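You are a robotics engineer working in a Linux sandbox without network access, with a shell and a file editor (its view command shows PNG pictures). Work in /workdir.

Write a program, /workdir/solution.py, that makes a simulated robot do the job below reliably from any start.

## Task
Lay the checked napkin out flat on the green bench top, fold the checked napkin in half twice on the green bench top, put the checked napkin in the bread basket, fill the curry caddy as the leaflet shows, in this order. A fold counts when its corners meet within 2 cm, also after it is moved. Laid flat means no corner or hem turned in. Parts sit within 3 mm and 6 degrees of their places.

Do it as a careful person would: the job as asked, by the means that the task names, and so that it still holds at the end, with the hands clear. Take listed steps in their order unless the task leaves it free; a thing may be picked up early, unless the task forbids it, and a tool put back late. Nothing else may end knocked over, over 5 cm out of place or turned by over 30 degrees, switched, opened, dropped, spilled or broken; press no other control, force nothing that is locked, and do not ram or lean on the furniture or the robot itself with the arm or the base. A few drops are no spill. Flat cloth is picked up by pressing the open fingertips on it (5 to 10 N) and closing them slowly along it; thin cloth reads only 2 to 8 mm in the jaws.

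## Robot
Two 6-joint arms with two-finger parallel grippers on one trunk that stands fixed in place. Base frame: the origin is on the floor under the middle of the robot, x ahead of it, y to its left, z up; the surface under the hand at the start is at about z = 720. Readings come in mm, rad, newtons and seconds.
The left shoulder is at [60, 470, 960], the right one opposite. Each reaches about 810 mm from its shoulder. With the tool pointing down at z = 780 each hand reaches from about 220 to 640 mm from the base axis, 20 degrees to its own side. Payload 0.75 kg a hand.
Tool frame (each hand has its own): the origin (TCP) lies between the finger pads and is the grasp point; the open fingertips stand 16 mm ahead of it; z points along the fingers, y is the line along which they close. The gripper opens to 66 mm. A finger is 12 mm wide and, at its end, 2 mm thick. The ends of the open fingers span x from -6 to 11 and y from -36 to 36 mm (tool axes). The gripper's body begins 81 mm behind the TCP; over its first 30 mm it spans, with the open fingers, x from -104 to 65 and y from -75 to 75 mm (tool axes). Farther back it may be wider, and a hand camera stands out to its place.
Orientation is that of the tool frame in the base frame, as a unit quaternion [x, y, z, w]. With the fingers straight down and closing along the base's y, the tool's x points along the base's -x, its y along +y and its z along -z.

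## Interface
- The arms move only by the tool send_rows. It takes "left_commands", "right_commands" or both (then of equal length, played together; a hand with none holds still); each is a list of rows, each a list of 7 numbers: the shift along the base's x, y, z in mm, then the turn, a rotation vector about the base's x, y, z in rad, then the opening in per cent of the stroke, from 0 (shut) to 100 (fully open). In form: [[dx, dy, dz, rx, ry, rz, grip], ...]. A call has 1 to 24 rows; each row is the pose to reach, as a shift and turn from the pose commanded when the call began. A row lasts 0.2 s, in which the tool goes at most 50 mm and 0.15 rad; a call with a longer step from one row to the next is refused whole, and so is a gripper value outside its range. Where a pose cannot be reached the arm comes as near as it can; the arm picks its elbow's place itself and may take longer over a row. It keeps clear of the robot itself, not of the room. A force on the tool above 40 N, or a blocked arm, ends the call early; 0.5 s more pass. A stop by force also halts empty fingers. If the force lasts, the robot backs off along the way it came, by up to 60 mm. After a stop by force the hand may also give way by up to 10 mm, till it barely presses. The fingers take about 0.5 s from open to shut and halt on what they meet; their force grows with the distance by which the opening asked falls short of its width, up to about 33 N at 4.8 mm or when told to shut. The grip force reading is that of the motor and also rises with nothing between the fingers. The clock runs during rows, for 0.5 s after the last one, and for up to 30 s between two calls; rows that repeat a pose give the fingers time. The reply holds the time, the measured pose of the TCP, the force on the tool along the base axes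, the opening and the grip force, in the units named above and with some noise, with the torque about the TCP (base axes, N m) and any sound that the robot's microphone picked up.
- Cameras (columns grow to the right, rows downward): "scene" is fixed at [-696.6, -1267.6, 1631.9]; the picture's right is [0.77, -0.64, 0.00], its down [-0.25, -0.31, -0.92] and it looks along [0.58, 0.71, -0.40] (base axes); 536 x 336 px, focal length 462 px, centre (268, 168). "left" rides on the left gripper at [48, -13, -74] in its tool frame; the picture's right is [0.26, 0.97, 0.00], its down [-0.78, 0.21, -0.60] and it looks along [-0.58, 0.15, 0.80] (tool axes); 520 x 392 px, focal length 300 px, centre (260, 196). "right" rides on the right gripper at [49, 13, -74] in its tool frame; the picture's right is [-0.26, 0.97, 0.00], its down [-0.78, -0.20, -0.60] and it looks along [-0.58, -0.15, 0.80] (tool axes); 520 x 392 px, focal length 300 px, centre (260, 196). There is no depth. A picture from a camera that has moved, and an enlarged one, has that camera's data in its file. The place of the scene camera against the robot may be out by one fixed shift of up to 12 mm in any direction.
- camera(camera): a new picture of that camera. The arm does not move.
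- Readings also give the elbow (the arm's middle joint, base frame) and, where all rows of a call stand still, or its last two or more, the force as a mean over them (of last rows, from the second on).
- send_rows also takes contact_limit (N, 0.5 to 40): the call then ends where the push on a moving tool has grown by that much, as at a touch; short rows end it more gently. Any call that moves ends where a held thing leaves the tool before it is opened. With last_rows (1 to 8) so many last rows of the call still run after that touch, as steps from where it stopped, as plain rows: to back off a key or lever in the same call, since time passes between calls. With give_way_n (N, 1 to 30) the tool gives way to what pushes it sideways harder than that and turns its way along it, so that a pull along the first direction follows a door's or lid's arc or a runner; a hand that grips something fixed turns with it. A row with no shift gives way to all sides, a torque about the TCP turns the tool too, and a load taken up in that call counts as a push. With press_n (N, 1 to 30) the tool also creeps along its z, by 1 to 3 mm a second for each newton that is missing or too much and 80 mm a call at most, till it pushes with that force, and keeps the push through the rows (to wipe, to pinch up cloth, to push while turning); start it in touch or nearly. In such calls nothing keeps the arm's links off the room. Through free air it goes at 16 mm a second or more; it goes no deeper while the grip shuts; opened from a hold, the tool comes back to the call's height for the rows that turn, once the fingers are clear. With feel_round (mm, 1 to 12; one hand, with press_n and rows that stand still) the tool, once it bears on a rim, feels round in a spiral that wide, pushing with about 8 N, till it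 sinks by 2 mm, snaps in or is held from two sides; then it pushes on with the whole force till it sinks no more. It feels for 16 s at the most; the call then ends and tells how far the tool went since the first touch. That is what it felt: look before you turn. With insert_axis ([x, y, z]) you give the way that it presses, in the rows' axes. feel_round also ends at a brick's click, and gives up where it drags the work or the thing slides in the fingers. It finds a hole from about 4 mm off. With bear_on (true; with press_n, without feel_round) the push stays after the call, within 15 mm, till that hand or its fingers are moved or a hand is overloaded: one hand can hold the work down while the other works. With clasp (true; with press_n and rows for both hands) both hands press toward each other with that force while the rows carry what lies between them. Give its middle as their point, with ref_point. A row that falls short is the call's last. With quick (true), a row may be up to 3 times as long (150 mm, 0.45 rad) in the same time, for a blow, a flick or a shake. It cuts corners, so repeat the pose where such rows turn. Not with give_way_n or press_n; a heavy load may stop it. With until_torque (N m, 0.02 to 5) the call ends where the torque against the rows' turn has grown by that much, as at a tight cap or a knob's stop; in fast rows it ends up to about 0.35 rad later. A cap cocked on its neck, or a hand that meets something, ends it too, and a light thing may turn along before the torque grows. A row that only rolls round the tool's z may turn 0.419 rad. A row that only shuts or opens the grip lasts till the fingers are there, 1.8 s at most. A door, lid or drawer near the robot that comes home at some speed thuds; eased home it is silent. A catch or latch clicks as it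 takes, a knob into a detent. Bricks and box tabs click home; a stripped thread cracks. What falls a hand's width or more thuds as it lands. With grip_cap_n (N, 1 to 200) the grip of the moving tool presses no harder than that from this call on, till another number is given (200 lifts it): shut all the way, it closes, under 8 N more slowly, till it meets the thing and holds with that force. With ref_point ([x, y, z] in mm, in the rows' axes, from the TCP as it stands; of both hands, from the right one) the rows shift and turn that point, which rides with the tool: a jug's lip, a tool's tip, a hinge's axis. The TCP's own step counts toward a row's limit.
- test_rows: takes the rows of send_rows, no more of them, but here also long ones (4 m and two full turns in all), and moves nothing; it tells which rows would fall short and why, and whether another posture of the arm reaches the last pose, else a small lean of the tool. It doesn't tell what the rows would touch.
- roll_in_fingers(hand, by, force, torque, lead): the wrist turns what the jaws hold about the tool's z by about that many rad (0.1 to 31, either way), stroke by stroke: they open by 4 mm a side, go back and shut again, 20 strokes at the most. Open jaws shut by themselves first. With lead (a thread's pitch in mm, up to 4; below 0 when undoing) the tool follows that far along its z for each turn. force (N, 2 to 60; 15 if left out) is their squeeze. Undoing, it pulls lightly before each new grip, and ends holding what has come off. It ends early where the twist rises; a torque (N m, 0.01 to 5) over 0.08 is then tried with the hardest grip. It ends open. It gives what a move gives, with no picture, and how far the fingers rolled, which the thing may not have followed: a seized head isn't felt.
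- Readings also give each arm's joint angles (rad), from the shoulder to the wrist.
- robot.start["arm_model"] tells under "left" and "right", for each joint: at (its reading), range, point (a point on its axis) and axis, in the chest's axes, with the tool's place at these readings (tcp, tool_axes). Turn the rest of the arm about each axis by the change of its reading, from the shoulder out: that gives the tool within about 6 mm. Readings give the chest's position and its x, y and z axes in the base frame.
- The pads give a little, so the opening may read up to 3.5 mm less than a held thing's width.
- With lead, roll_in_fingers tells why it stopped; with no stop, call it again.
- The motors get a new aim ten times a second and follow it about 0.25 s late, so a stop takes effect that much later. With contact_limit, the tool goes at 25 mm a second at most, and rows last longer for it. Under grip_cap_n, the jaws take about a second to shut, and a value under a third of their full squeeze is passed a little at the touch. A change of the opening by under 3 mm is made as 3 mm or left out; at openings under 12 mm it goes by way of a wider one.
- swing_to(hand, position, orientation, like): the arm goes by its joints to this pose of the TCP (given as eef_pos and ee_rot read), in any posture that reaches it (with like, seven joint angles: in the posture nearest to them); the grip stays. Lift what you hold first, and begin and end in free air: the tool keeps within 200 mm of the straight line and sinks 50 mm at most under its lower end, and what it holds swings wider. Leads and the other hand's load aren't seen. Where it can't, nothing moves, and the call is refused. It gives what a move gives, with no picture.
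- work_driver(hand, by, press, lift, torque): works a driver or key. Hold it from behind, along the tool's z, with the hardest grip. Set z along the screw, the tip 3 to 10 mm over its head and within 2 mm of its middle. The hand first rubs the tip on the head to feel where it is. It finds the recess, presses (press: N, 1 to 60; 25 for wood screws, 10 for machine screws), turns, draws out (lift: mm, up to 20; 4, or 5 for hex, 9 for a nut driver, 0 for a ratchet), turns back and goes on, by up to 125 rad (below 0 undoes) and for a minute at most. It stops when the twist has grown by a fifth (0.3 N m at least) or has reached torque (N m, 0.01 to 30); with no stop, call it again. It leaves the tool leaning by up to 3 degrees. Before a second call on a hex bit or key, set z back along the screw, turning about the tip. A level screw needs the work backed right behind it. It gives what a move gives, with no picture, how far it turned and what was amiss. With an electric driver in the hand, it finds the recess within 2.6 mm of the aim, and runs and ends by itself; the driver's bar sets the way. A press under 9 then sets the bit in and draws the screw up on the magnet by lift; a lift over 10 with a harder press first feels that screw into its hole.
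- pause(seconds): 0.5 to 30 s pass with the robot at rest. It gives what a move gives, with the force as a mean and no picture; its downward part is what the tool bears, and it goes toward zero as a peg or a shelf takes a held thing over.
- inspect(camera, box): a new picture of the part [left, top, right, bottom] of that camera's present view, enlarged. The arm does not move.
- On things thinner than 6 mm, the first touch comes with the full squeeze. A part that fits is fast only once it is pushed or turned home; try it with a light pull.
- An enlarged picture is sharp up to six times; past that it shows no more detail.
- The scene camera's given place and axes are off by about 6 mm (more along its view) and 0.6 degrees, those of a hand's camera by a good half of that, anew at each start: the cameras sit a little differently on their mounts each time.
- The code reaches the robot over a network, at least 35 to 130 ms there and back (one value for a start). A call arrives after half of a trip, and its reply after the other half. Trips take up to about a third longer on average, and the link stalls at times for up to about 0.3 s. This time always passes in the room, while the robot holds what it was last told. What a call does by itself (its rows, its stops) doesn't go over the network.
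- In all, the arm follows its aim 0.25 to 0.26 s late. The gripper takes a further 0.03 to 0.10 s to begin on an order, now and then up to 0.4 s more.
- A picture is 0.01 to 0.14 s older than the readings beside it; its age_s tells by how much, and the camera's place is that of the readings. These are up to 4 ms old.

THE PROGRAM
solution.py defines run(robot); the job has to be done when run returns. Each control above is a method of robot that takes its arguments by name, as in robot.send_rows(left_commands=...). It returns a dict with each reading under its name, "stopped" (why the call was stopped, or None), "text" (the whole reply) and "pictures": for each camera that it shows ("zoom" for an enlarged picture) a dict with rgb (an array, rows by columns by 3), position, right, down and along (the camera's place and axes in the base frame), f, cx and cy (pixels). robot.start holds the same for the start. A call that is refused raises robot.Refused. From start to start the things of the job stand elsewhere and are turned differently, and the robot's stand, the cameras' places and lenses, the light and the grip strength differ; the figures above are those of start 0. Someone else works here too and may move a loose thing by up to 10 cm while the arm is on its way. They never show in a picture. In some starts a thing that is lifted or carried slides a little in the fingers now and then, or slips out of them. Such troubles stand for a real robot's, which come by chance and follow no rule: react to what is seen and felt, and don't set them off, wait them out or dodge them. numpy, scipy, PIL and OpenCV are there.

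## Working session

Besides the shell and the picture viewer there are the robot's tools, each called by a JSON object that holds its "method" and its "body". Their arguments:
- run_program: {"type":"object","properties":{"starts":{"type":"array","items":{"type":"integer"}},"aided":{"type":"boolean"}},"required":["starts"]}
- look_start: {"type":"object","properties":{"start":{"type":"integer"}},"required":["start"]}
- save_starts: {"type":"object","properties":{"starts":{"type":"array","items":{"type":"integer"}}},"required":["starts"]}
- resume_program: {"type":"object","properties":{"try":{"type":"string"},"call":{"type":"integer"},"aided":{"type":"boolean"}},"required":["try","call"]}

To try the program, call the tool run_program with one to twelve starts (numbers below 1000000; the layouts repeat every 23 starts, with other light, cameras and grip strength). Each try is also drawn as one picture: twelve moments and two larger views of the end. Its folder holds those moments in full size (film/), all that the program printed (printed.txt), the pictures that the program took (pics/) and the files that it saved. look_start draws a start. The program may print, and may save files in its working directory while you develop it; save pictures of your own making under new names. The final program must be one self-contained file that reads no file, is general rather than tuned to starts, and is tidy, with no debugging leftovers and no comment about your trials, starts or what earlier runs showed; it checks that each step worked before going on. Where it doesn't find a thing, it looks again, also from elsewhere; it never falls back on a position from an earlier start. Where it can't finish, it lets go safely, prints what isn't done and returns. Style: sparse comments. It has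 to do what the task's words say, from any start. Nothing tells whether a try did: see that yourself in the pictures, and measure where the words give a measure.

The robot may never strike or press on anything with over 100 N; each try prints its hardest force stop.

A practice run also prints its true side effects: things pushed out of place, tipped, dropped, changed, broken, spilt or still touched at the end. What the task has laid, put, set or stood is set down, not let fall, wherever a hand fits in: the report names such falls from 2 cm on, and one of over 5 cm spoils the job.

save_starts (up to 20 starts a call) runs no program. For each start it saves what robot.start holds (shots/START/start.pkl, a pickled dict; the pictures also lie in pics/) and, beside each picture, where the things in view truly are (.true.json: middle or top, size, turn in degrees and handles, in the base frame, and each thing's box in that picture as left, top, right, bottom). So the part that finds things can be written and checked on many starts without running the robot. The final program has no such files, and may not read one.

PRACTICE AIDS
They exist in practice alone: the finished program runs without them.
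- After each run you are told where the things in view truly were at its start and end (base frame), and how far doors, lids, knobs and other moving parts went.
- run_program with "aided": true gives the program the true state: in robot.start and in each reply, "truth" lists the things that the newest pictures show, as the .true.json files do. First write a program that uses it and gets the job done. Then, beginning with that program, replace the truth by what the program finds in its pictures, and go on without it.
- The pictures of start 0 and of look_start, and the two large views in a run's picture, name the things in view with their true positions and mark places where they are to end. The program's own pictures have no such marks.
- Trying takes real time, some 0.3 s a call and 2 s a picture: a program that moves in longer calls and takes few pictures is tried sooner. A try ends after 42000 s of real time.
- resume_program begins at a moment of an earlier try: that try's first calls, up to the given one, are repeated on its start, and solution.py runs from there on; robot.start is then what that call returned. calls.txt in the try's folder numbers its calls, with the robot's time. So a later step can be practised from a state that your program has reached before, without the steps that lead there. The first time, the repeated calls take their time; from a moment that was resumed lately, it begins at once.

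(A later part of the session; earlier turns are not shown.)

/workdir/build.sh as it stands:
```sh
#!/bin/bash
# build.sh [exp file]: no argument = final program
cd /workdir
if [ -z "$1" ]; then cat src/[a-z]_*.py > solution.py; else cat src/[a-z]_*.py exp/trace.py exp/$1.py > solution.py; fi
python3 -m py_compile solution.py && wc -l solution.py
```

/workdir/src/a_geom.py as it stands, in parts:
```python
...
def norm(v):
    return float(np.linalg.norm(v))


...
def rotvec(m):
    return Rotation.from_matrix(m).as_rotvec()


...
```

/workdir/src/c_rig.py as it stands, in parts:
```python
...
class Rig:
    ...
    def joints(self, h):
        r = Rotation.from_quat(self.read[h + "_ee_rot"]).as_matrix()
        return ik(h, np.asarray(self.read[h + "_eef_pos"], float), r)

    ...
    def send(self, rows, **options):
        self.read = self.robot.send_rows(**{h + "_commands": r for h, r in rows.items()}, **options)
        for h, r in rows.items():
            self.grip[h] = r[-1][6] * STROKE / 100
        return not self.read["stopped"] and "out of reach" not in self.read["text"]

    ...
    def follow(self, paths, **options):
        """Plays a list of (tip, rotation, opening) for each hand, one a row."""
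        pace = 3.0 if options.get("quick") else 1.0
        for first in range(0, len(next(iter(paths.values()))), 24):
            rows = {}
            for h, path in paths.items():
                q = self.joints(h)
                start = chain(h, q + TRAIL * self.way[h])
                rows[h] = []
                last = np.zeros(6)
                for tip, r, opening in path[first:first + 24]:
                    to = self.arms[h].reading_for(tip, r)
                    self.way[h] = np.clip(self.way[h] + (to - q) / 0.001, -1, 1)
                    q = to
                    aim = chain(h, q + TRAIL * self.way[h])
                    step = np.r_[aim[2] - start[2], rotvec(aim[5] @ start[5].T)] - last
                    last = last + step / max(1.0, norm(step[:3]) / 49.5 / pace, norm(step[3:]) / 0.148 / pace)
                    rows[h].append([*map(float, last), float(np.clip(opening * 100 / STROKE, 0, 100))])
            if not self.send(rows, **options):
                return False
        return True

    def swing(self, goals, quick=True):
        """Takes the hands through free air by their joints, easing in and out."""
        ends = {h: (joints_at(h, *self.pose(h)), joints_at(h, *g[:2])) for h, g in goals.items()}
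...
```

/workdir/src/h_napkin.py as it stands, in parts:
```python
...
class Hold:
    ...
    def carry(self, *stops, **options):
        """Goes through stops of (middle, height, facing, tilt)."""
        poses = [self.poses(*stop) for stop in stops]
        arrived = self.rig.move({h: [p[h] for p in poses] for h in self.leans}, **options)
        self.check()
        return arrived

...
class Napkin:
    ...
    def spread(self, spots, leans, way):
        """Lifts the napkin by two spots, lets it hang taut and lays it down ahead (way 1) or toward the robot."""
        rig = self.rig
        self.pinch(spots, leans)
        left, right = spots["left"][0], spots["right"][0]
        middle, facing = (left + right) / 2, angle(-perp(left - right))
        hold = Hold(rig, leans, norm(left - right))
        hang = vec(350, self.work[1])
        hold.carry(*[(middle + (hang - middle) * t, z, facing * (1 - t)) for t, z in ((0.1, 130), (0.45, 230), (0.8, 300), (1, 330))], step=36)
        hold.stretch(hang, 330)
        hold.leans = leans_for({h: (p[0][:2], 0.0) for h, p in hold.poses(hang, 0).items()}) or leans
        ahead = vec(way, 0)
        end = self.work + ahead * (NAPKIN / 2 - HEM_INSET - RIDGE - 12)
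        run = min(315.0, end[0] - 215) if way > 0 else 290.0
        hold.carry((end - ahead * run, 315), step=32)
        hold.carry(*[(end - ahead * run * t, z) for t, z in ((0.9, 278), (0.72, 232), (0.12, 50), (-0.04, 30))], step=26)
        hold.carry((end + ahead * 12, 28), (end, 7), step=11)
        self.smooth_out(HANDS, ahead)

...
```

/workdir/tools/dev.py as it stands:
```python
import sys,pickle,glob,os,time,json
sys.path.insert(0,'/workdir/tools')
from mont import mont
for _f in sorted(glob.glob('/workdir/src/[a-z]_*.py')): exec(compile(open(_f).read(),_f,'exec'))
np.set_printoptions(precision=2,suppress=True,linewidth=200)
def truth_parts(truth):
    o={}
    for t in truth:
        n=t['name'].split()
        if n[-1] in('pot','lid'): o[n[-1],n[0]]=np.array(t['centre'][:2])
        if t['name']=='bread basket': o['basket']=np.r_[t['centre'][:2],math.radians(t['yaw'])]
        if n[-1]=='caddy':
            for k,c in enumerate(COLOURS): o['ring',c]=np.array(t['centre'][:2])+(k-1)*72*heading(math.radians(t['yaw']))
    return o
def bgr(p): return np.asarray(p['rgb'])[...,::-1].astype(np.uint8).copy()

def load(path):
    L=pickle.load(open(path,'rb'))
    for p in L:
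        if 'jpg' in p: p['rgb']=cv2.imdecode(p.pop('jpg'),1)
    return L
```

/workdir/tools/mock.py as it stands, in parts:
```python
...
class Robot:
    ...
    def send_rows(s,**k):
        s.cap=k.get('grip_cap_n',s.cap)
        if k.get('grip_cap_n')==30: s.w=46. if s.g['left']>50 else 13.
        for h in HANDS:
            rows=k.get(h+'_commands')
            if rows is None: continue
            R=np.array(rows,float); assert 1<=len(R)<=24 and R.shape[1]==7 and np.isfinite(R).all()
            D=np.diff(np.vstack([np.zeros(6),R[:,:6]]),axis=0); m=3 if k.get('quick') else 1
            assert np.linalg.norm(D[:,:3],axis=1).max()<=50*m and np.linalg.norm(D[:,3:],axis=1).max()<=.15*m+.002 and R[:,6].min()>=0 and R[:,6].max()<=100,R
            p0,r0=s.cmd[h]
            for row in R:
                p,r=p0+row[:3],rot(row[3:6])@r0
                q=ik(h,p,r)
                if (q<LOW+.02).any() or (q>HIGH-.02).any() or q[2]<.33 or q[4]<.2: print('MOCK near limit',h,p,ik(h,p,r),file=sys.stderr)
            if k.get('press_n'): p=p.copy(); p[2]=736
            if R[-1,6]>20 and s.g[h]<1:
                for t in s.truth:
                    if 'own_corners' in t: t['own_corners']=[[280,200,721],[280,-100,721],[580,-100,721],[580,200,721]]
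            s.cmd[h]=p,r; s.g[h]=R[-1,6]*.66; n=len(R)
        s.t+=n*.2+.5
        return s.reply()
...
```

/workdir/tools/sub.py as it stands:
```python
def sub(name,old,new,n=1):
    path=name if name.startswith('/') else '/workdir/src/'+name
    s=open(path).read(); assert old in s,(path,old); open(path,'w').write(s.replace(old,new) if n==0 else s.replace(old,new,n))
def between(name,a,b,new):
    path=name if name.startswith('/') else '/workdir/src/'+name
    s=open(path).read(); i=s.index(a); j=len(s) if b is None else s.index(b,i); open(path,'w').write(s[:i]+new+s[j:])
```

```bash
cd /workdir && cat src/b_view.py
```

```text
# ---------------------------------------------------------------- calibration

def nominal_mount(h):
    s = SIDE[h]
    right = unit(vec(-0.2558 * s, 0.9667, 0))
    along = vec(-0.5769, -0.1526 * s, 0.8025)
    along = unit(along - (along @ right) * right)
    return vec(48.5, 12.8 * s, -73.5), np.column_stack([right, np.cross(along, right), along])


class Arm:
    """How one arm and its camera truly lie against the motors' readings."""
    # joint zeros, give under weight, camera shift, camera turn
    SPREAD = vec(.012, .012, .015, .04, .04, .05, .001, .0015, .015, .015, 2.5, 2.5, 2.5, .008, .008, .008)

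    def __init__(self, h):
        self.h = h
        self.x = np.zeros(16)
        self.mount = nominal_mount(h)

    def true(self, q, load=None):
        load = weight_torques(self.h, q) if load is None else load
        c = chain(self.h, q + self.x[:6] + np.r_[0, self.x[6:10], 0] * load)
        return c[2], c[5]

    def lens(self):
        return self.mount[0] + self.x[10:13], self.mount[1] @ rot(self.x[13:])

    def reading_for(self, tip, r):
        """The joint readings at which the fingertips truly stand at this pose."""
        q = joints_at(self.h, tip, r)
        return q - self.x[:6] - np.r_[0, self.x[6:10], 0] * weight_torques(self.h, q)


# ---------------------------------------------------------------- pictures

def sample(img, uv, outside=0.0):
    uv = np.asarray(uv, np.float32)
    flat = uv.reshape(-1, 1, 2) if uv.ndim != 3 else uv
    out = cv2.remap(img.astype(np.float32), flat, None, cv2.INTER_LINEAR, borderValue=(outside,) * 4)
    return out.reshape(uv.shape[:-1] + img.shape[2:])


class View:
    """A hand camera's picture, with its colours taken against the bench's."""

    def __init__(self, arm, pic, tint=None):
        self.arm = arm
        self.f, self.c = pic["f"], vec(pic["cx"], pic["cy"])
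        r = np.column_stack([pic["right"], pic["down"], pic["along"]]) @ arm.mount[1].T
        self.q = ik(arm.h, np.asarray(pic["position"], float) - r @ arm.mount[0], r)
        self.load = weight_torques(arm.h, self.q)
        self.rgb = cv2.GaussianBlur(np.asarray(pic["rgb"], np.float32), (0, 0), 0.7)
        log = np.log(self.rgb + 8)
        a, b = log[..., 0] - log[..., 1], log[..., 2] - log[..., 1]
        green = (a < -0.03) & (a > -0.35) & (b < -0.05) & (b > -0.35) & (self.rgb[..., 1] > 45)
        if tint is not None:
            green &= np.hypot(a - tint[0], b - tint[1]) < 0.09
        if green.sum() > 3000 or tint is None:
            tint = [float(np.median(v[green])) if green.any() else v0
                    for v, v0 in ((a, -0.15), (b, -0.18), (self.rgb[..., 1], 110.0))]
        self.tint = tint
        self.a, self.b = a - tint[0], b - tint[1]
        self.light = self.rgb[..., 1] / tint[2]
        dark = (self.rgb.max(2) < 0.6 * tint[2]) & (abs(self.a - 0.17) < 0.13) & (self.b > 0.02)
        dark = cv2.morphologyEx(dark.astype(np.uint8), cv2.MORPH_OPEN, np.ones((5, 5), np.uint8))
        count, label, stats, _ = cv2.connectedComponentsWithStats(dark)
        self.dark = ((stats[:, 4] > 1200) & (np.arange(count) > 0))[label]
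        self.free = 1.0 - cv2.dilate(self.dark.astype(np.float32), np.ones((7, 7), np.uint8))
        self.place()

    def place(self):
        (p, r), (shift, turn) = self.arm.true(self.q, self.load), self.arm.lens()
        self.p, self.r = p + r @ shift, r @ turn

    def project(self, points):
        c = (np.asarray(points, float) - self.p) @ self.r
        return np.where(c[..., 2:] > 5, c[..., :2] / np.maximum(c[..., 2:], 5) * self.f + self.c, -1e4)

    def rays(self, uv):
        n = (np.asarray(uv, float) - self.c) / self.f
        return np.concatenate([n, np.ones_like(n[..., :1])], -1) @ self.r.T

    def onto(self, uv, height=0.0):
        d = self.rays(uv)
        return (self.p + d * (BENCH + height - self.p[2]) / np.minimum(d[..., 2:], -0.02))[..., :2]

    def pixels(self, xy, height=0.0):
        xy = np.asarray(xy, float)
        return self.project(np.concatenate([xy, np.full_like(xy[..., :1], BENCH + height)], -1))

    def mask(self, kind):
        a, b = self.a, self.b
        if kind == "bench":
            return (np.hypot(a - 0.01, b) < 0.1) & ~self.dark
        if kind == "red":
            return (a > 0.6) & (b > -0.6)
        if kind == "yellow":
            return (b < -0.48) & (a > 0.22) & (a < 0.65)
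        if kind == "green":
            return (a < -0.1) | ((b < -0.18) & (a < 0.16))
        if kind == "wood":
            return (abs(a - 0.42) < 0.16) & (b < -0.12) & (b > -0.55)
        if kind == "grey":
            return (abs(a - 0.2) < 0.12) & (b > 0.0) & ~self.dark
        return (a > 0.15) & (b > -0.07) & ~self.dark

    def vivid(self, colour):
        """How bright and pure a part's colour is, with the bench near zero."""
        red, green, blue = np.moveaxis(self.rgb * np.exp([-self.tint[0], 0, -self.tint[1]]) / self.tint[2], 2, 0)
        return {"red": red - green, "yellow": green - blue, "green": green - red}[colour]


# ---------------------------------------------------------------- pots, lids and rings

COLOURS = ("yellow", "red", "green")
# radius and height of the circle that is measured
ROUND = {"lid": (25.0, 8.5), "ring": (26.8, 24.0), "pot": (22.3, 42.0)}
SEATED = {"ring": 24.0, "pot": 54.0, "lid": 56.5}
TURN = np.array([heading(a) for a in np.linspace(0, 2 * math.pi, 48, endpoint=False)])


def fit_circle(points, centre, radius, slack=1.0):
    x = np.r_[centre, radius]
    for _ in range(8):
        d = points - x[:2]
        dist = np.linalg.norm(d, axis=1)
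        miss = dist - x[2]
        w = 1 / (1 + (miss / slack) ** 2)
        jac = np.c_[d / dist[:, None], np.ones(len(d))]
        hold = np.diag([1e-3, 1e-3, 0.3])
        x += np.linalg.solve(jac.T @ (jac * w[:, None]) + hold, jac.T @ (w * miss) + hold @ vec(0, 0, radius - x[2]))
    return x[:2], x[2], abs(np.linalg.norm(points - x[:2], axis=1) - x[2])


def fit_round(view, kind, colour, xy, height=None, reach=7.0):
    """Centre, radius and share of the outline found, for a rim or a lid near xy."""
    radius = ROUND[kind][0]
    height = ROUND[kind][1] if height is None else height
    vivid = view.vivid(colour)
    grain = max(0.5, norm(above(xy, height) - view.p) / view.f)
    half = max(2.0, 1.6 * grain)

    def response(centres, radii):
        def ring(r):
            uv = view.pixels(centres[:, None] + TURN[None] * np.reshape(r, (-1, 1, 1)), height)
            return sample(vivid, uv), sample(view.free, uv) > 0.99
        (inner, ok1), (outer, ok2) = ring(radii - half), ring(radii + half)
        if kind == "lid":
            return inner - outer, ok1 & ok2
        return ring(radii)[0] - (inner + outer) / 2, ok1 & ok2

    steps = np.arange(-reach, reach + 0.1, 1.0)
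    grid = np.array([(i, j, k) for i in steps for j in steps for k in (-0.07, 0, 0.07)])
    value, ok = response(xy + grid[:, :2], radius * (1 + grid[:, 2]))
    best = grid[np.argmax((np.clip(value, -0.05, 0.2) * ok).sum(1))]
    xy, found = xy + best[:2], radius * (1 + best[2])
    share = 0.0
    for span in (2.5, 1.5):
        radii = found + np.linspace(-1, 1, 21) * max(span, 1.3 * grain)
        value, ok = response(xy[None], radii)
        weight = np.maximum(value - 0.6 * value.max(0), 0)
        peak = value.argmax(0)
        good = ok.all(0) & (value.max(0) > 0.025) & (peak > 0) & (peak < 20)
        if good.sum() < 14:
            return None
        at = (weight * radii[:, None]).sum(0)[good] / weight.sum(0)[good]
        xy, found, miss = fit_circle(xy + TURN[good] * at[:, None], xy, radius, 0.5 * grain)
        share = (miss < 0.4 + 0.5 * grain).sum() / len(TURN)
    return xy, found, share


def fit_edge(view, xy, radius, height, reach, play):
    """Centre, radius and clearness of a level circle that shows as a step in colour, near xy."""
    log = np.log(view.rgb + 8)
    half = max(0.35, 1.1 * norm(above(xy, height) - view.p) / view.f)
    best = np.r_[xy, radius]
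    for step, span, spread in ((0.5, reach, play * radius), (0.15, 0.6, 0.3)):
        steps = np.arange(-span, span + 0.01, step)
        grid = best + np.array(list(itertools.product(steps, steps, np.linspace(-spread, spread, 11))))
        inner, outer = [view.pixels(grid[:, None, :2] + TURN * (grid[:, 2, None, None] + d), height) for d in (-half, half)]
        free = (sample(view.free, inner) > 0.99) & (sample(view.free, outer) > 0.99)
        jump = np.minimum(np.linalg.norm(sample(log, inner) - sample(log, outer), axis=2), 0.6)
        score = (np.sqrt(jump) * free).sum(1) / (free.sum(1) + 3)
        best = grid[score.argmax()]
    return best[:2], best[2], score.max()


def share_of(view, kind, xy, radius, height):
    uv = view.pixels(xy + TURN * radius, height)
    free = sample(view.free, uv) > 0.99
    return float(sample(view.mask(kind), uv)[free].mean()) if free.sum() > 8 else 0.0


def looks_like(view, kind, colour, xy, scale=1.0):
    radius, height = ROUND[kind]
    if kind == "ring":
        hole = max(share_of(view, "wood", xy, 6, z) for z in (12, 24))
        return hole * min(1.0, 4 * share_of(view, "bench", xy, 56 * scale, 8))
    around = min(1.0, 2 * max(share_of(view, "bench", xy, r * scale, height / 2) for r in (40, 56)))
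    if kind == "lid":
        knob = max(share_of(view, "grey", xy, 3, z) for z in (20, 24))
        return around * knob * share_of(view, colour, xy, 20 * scale, height)
    return around * min(share_of(view, colour, xy, r * scale, height) for r in (3, 10, 22))


def find_parts(view):
    """The pots, lids and rings in a picture: {(kind, colour): (xy, quality)}."""
    found = {}
    for colour in COLOURS:
        blobs = cv2.morphologyEx(view.mask(colour).astype(np.uint8), cv2.MORPH_CLOSE, np.ones((3, 3), np.uint8))
        for outline in cv2.findContours(blobs, cv2.RETR_EXTERNAL, cv2.CHAIN_APPROX_NONE)[0]:
            if len(outline) < 30:
                continue
            for kind, (radius, height) in ROUND.items():
                pts = view.onto(cv2.convexHull(outline)[:, 0], height)
                centre, size = cv2.minEnclosingCircle(pts.astype(np.float32))
                out = np.array(centre) - view.p[:2]
                if not 19 < size < 75 or norm(out) > 2.2 * (view.p[2] - BENCH):
                    continue
                guess = centre + unit(out) * max(0.0, size - radius - 2) * (kind != "lid")
                fit = fit_round(view, kind, colour, guess)
                if fit is None or abs(fit[1] / radius - 1) > 0.17 or fit[2] < 0.45:
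                    continue
                like = looks_like(view, kind, colour, fit[0], fit[1] / radius)
                if like > 0.5:
                    if like * fit[2] > found.get((kind, colour), (0, 0))[1]:
                        found[kind, colour] = fit[0], like * fit[2], fit[1]
                    break
    return found


# ---------------------------------------------------------------- fingers and basket

def finger_marks(h, views):
    """Each open finger's tip and a point far back on its inner edge, in the left camera's pixels."""
    dark = (np.mean([v.dark for v in views], 0) > 0.6).astype(np.uint8)
    dark = dark if h == "left" else np.ascontiguousarray(dark[:, ::-1])
    outline = np.vstack(cv2.findContours(dark, cv2.RETR_LIST, cv2.CHAIN_APPROX_NONE)[0])[:, 0].astype(float)

    def edge(a, b):
        a, d = vec(*a), unit(vec(*b) - a)
        length = norm(vec(*b) - a)
        along = (outline - a) @ d
        pts = outline[(along > 0) & (along < length) & (abs((outline - a) @ perp(d)) < 26)]
        if len(pts) < 40:
            return None
        for limit in (8, 3, 1.5):
            line = cv2.fitLine(pts.astype(np.float32), cv2.DIST_L1, 0, 0.01, 0.01).ravel().astype(float)
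            pts = pts[abs((pts - line[2:]) @ perp(line[:2])) < limit]
        return line[2:], line[:2]

    marks = []
    for inner, top in ((((135, 165), (30, 370)), ((10, 118), (120, 110))),
                       (((358, 230), (385, 380)), ((395, 178), (505, 235)))):
        inner, top = edge(*inner), edge(*top)
        if inner is None or top is None:
            return None
        t = np.linalg.solve(np.column_stack([inner[1], -top[1]]), top[0] - inner[0])[0]
        marks += [inner[0] + t * inner[1], inner[0] + inner[1] * (370 - inner[0][1]) / inner[1][1]]
    return np.array(marks)


BASKET, BASKET_FOOT, BASKET_TOP, BASKET_ROUND = 229.8, 215.5, 29.5, 23.0


def box_distance(xy, pose, half, corner=0.0):
    """Signed distance of points from a rectangle with rounded corners at pose (x, y, yaw)."""
    d = abs((np.asarray(xy) - pose[:2]) @ rz(pose[2])[:2, :2]) - (np.asarray(half) - corner)
    return np.linalg.norm(np.maximum(d, 0), axis=-1) + np.minimum(d.max(-1), 0) - corner


def basket_edge(view):
    """Pixels where the wicker meets the bench."""
    wicker = (view.a > 0.22) & (view.a < 0.65) & (view.b < -0.12) & (view.b > -0.9)
    wicker = cv2.morphologyEx(wicker.astype(np.uint8), cv2.MORPH_OPEN, np.ones((3, 3), np.uint8))
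    bench = cv2.blur(view.mask("bench").astype(np.float32), (9, 9))
    edge = []
    for outline in cv2.findContours(wicker, cv2.RETR_EXTERNAL, cv2.CHAIN_APPROX_NONE)[0]:
        uv = outline[:, 0].astype(float)
        xy = view.onto(uv, BASKET_TOP)
        mid = xy.mean(0)
        if cv2.contourArea(xy.astype(np.float32)) < 6000 or mid[1] > 50 or not 200 < mid[0] < 800:
            continue
        inside = (uv > 2).all(1) & (uv < vec(*wicker.shape[::-1]) - 3).all(1)
        steep = np.linalg.norm(xy - view.p[:2], axis=1) < 1.2 * (view.p[2] - BENCH)
        edge.append(uv[(sample(bench, uv) > 0.15) & (sample(view.free, uv) > 0.99) & inside & steep])
    return np.vstack(edge + [np.zeros((0, 2))])


def off_basket(view, uv, pose):
    """How far these pixels lie outside the basket's outline, in mm."""
    return np.minimum(box_distance(view.onto(uv, BASKET_TOP), pose, BASKET / 2, BASKET_ROUND),
                      box_distance(view.onto(uv, 2.0), pose, BASKET_FOOT / 2, BASKET_ROUND))


def fit_basket(edges):
    """The basket's pose from (view, edge pixels) pairs, or None where they do not fix it."""
    edges = [(v, uv[::1 + len(uv) // 60]) for v, uv in edges if len(uv) > 40]
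    if not edges:
        return None
    mid = np.vstack([v.onto(uv, BASKET_TOP) for v, uv in edges]).mean(0)
    fits = [least_squares(lambda pose: np.concatenate([off_basket(v, uv, pose) for v, uv in edges]), [*(mid + shift), yaw],
                          loss="soft_l1", f_scale=3, x_scale=[100, 100, 1], max_nfev=15)
            for yaw in (0, 0.5, 1.05) for shift in (vec(0, -10), vec(50, -60), vec(-50, -60))]
    best = min(fits, key=lambda f: f.cost)
    firm = np.linalg.eigvalsh(best.jac[:, :2].T @ best.jac[:, :2])[0] > 0.5
    return best.x if firm and np.median(abs(best.fun)) < 15 else None


# ---------------------------------------------------------------- fitting the arms to what they see

RING_PITCH = 72.0
FINGER_MARKS = np.array([[3.95, -33, 30.83], [-4.97, -33, -53.49], [2.83, 33, 34.65], [-14.16, 33, -42.42]])


def off_fingers(arm, marks):
    flip = vec(1, -SIDE[arm.h], 1)
    shift, turn = arm.lens()
    c = (FINGER_MARKS * flip - shift) @ turn
    uv = c[:, :2] / c[:, 2:] * 300.2 * flip[1::-1] + vec(260, 196)
    across = [perp(unit(marks[i + 1] - marks[i])) for i in (0, 2)]
    return np.r_[uv[0] - marks[0], uv[2] - marks[2], (uv[1] - marks[1]) @ across[0], (uv[3] - marks[3]) @ across[1]]


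def calibrate(arms, views):
    """Fits both arms, the parts and the basket to the pictures. Returns the parts' places and the basket's pose."""
    seen = [(v, key, v.pixels(xy, ROUND[key[0]][1]), xy, good)
            for v in views for key, (xy, good, _) in find_parts(v).items()]
    places = {}
    for key in {s[1] for s in seen}:
        mine = [s for s in seen if s[1] == key]
        places[key] = max(mine, key=lambda s: sum(t[4] / (1 + (norm(s[3] - t[3]) / 25) ** 2) for t in mine))[3]
    seen = [s for s in seen if norm(s[3] - places[s[1]]) < 25 + 0.15 * norm(above(s[3]) - s[0].p)]
    keys = sorted(places)
    edges = [(v, uv[::1 + len(uv) // 24]) for v in views for uv in [basket_edge(v)] if len(uv) > 60]
    basket = fit_basket([(v, basket_edge(v)) for v in views])
    marks = {h: finger_marks(h, [v for v in views if v.arm is arms[h]]) for h in HANDS}
    rings = [keys.index(("ring", c)) for c in COLOURS if ("ring", c) in places]
    groups = [(v, [keys.index(s[1]) for s in seen if s[0] is v], np.array([s[2] for s in seen if s[0] is v])) for v in views]
    heights = vec(*[BENCH + ROUND[k[0]][1] for k in keys])

    def residual(x):
        out = [x[:32]]
        for i, h in enumerate(HANDS):
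            arms[h].x = x[16 * i:16 * i + 16] * Arm.SPREAD
            if marks[h] is not None:
                out.append(off_fingers(arms[h], marks[h]) / 1.5)
        points = np.c_[x[35:].reshape(-1, 2), heights]
        for v, index, uv in groups:
            v.place()
            if index:
                out.append(soften((v.project(points[index]) - uv).ravel() / 0.5))
        if basket is not None:
            out += [soften(off_basket(v, uv, x[32:35] * vec(1, 1, 0.01)) / 2.5) for v, uv in edges]
        if len(rings) == 3:
            out.append(soften((vec(*[norm(points[rings[1]] - points[i]) for i in rings[::2]]) - RING_PITCH) / 0.3))
        return np.concatenate(out)

    def soften(e):
        return np.sign(e) * scale * np.sqrt(np.log1p((e / scale) ** 2))

    x = np.r_[np.concatenate([arms[h].x / Arm.SPREAD for h in HANDS]),
              np.zeros(3) if basket is None else basket * vec(1, 1, 100), np.ravel([places[k] for k in keys])]
    for scale in (30.0, 6.0, 2.0):
        x = least_squares(residual, x, method="lm", max_nfev=4 * len(x)).x
    residual(x)
    return dict(zip(keys, x[35:].reshape(-1, 2))), None if basket is None else x[32:35] * vec(1, 1, 0.01)
```

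```bash
cd /workdir && python3 - <<'E'
import sys; sys.path.insert(0,'tools')
from sub import *
sub('h_napkin.py',"""        hold.carry(*[(middle + (hang - middle) * t, z, facing * (1 - t)) for t, z in ((0.1, 130), (0.45, 230), (0.8, 300), (1, 330))], step=36)""",
"""        hold.carry(*[(middle + (hang - middle) * t, z, facing * (1 - t))
                     for t, z in ((0.12, 85), (0.35, 150), (0.7, 240), (0.9, 300), (1, 330))], step=36)""")
E
./build.sh m1 && for s in 1 3 5 8; do echo == $s; python3 tools/mock.py $s 2>&1 | grep -v '^f[12]' | cut -c1-150 | head -8; done; ./build.sh t3 && python3 tools/mock.py 2 2>&1 | tail -3 | cut -c1-150; python3 tools/mock.py 6 2>&1 | tail -3 | cut -c1-150
```

```text
1642 solution.py
== 1
MOCK near limit left [551.4  99.4 944.6] [ 0.7  1.1  0.2 -0.   1.7 -0.2]
MOCK near limit left [552.8 101.3 940.7] [0.6 1.1 0.2 0.1 1.7 0.2]
MOCK near limit left [555.  114.4 861.8] [ 0.7  0.7  1.3 -0.2  0.7  3.1]
MOCK near limit left [554.4 114.2 855.6] [ 0.7  0.7  1.3 -0.3  0.7 -3. ]
mock time 97.0
== 3
mock time 95.80000000000001
== 5
mock time 96.09999999999998
== 8
MOCK near limit left [539.6 148.8 831.7] [0.6 0.8 1.2 0.  1.  3.1]
MOCK near limit left [540.2 150.  827.7] [ 0.6  0.8  1.1  0.   1.  -3.1]
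mock time 97.70000000000002
1659 solution.py
EXCEPTION
mock time 420.0999999999991
MOCK near limit left [500.8 127.  839.9] [ 0.6  0.8  1.1  0.   1.2 -3.1]
EXCEPTION
mock time 273.2999999999995
```

```bash
cd /workdir && sed -i "s/print('MOCK near limit',h,p,ik(h,p,r),file=sys.stderr)/print('MOCK near limit',h,p,ik(h,p,r),NS['STACK'][-2:],[f.name for f in __import__('traceback').extract_stack()[-9:-4]],file=sys.stderr)/" tools/mock.py && ./build.sh m1 && for s in 1 8; do echo == $s; python3 tools/mock.py $s 2>&1 | grep -v '^f[12]' | cut -c1-220 | head -8; grep hem_spots /tmp/mock_start$s/log.txt; done
```

```text
1642 solution.py
== 1
MOCK near limit left [551.4  99.4 944.6] [ 0.7  1.1  0.2 -0.   1.7 -0.2] ['spread', 'pinch'] ['w', 'spread', 'w', 'pinch', 'swing']
MOCK near limit left [552.8 101.3 940.7] [0.6 1.1 0.2 0.1 1.7 0.2] ['spread', 'pinch'] ['w', 'spread', 'w', 'pinch', 'swing']
MOCK near limit left [555.  114.4 861.8] [ 0.7  0.7  1.3 -0.2  0.7  3.1] ['spread', 'pinch'] ['w', 'spread', 'w', 'pinch', 'move']
MOCK near limit left [554.4 114.2 855.6] [ 0.7  0.7  1.3 -0.3  0.7 -3. ] ['spread', 'pinch'] ['w', 'spread', 'w', 'pinch', 'move']
mock time 97.0
 hem_spots #23-23 t=12 (Cloth(0.37) 0 0.00) -> ({left:([564.8 145.1] -0.96) right:([432.9  -3.9] -0.90)} {left:-0.30 right:0.45} -1.00)
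== 8
MOCK near limit left [539.6 148.8 831.7] [0.6 0.8 1.2 0.  1.  3.1] ['spread', 'pinch'] ['w', 'spread', 'w', 'pinch', 'move']
MOCK near limit left [540.2 150.  827.7] [ 0.6  0.8  1.1  0.   1.  -3.1] ['spread', 'pinch'] ['w', 'spread', 'w', 'pinch', 'move']
mock time 97.70000000000002
 hem_spots #23-23 t=11 (Cloth(0.29) 0 0.00) -> ({left:([549.6 171.2] -0.88) right:([400.3  71.9] -0.71)} {left:0.10 right:0.40} -1.00)
```

```bash
cd /workdir && python3 - <<'E'
import sys; sys.path.insert(0,'tools')
from sub import *
between('c_rig.py',"        for first in range(0, len(next(iter(paths.values()))), 24):","                q = self.joints(h)","""        while any(paths.values()):
            # a call's rows are turns from its first pose, so they must stay under half a turn
            count = min(next((i for i, p in enumerate(path[:24]) if norm(rotvec(p[1] @ path[0][1].T)) > 2.4), 24)
                        for path in paths.values())
            rows = {}
            for h, path in paths.items():
""")
sub('c_rig.py',"in path[first:first + 24]:","in path[:count]:")
sub('c_rig.py',"""            if not self.send(rows, **options):
                return False
        return True

    def swing""","""            if not self.send(rows, **options):
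                return False
            paths = {h: path[count:] for h, path in paths.items()}
        return True

    def swing""")
E
sed -n 45,75p src/c_rig.py; ./build.sh m1 && for s in 0 1 2 3 4 5 6 7 8 9 10 11; do echo == $s; python3 tools/mock.py $s 2>&1 | grep -v '^f[12]' | cut -c1-220 | head -4; done
```

```text
            self.grip[h] = r[-1][6] * STROKE / 100
        return not self.read["stopped"] and "out of reach" not in self.read["text"]

    def set_grip(self, openings, rows=1, **options):
        """Opens or shuts the hands in place, evenly over so many rows."""
        return self.send({h: [[0.0] * 6 + [float(g)] for g in np.linspace(self.grip[h], to, rows + 1)[1:] * 100 / STROKE]
                          for h, to in openings.items()}, **options)

    def follow(self, paths, **options):
        """Plays a list of (tip, rotation, opening) for each hand, one a row."""
        pace = 3.0 if options.get("quick") else 1.0
        while any(paths.values()):
            # a call's rows are turns from its first pose, so they must stay under half a turn
            count = min(next((i for i, p in enumerate(path[:24]) if norm(rotvec(p[1] @ path[0][1].T)) > 2.4), 24)
                        for path in paths.values())
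            rows = {}
            for h, path in paths.items():
                q = self.joints(h)
                start = chain(h, q + TRAIL * self.way[h])
                rows[h] = []
                last = np.zeros(6)
                for tip, r, opening in path[:count]:
                    to = self.arms[h].reading_for(tip, r)
                    self.way[h] = np.clip(self.way[h] + (to - q) / 0.001, -1, 1)
                    q = to
                    aim = chain(h, q + TRAIL * self.way[h])
                    step = np.r_[aim[2] - start[2], rotvec(aim[5] @ start[5].T)] - last
                    last = last + step / max(1.0, norm(step[:3]) / 49.5 / pace, norm(step[3:]) / 0.148 / pace)
                    rows[h].append([*map(float, last), float(np.clip(opening * 100 / STROKE, 0, 100))])
            if not self.send(rows, **options):
                return False
1646 solution.py
== 0
mock time 95.19999999999999
== 1
mock time 94.30000000000001
== 2
mock time 96.89999999999999
== 3
mock time 95.9
== 4
mock time 77.50000000000001
== 5
mock time 95.2
== 6
mock time 96.79999999999997
== 7
mock time 79.20000000000003
== 8
mock time 93.10000000000002
== 9
mock time 95.1
== 10
mock time 95.29999999999998
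== 11
mock time 95.30000000000003
```

```bash
cd /workdir && ./build.sh t3
```

```text
1663 solution.py
```

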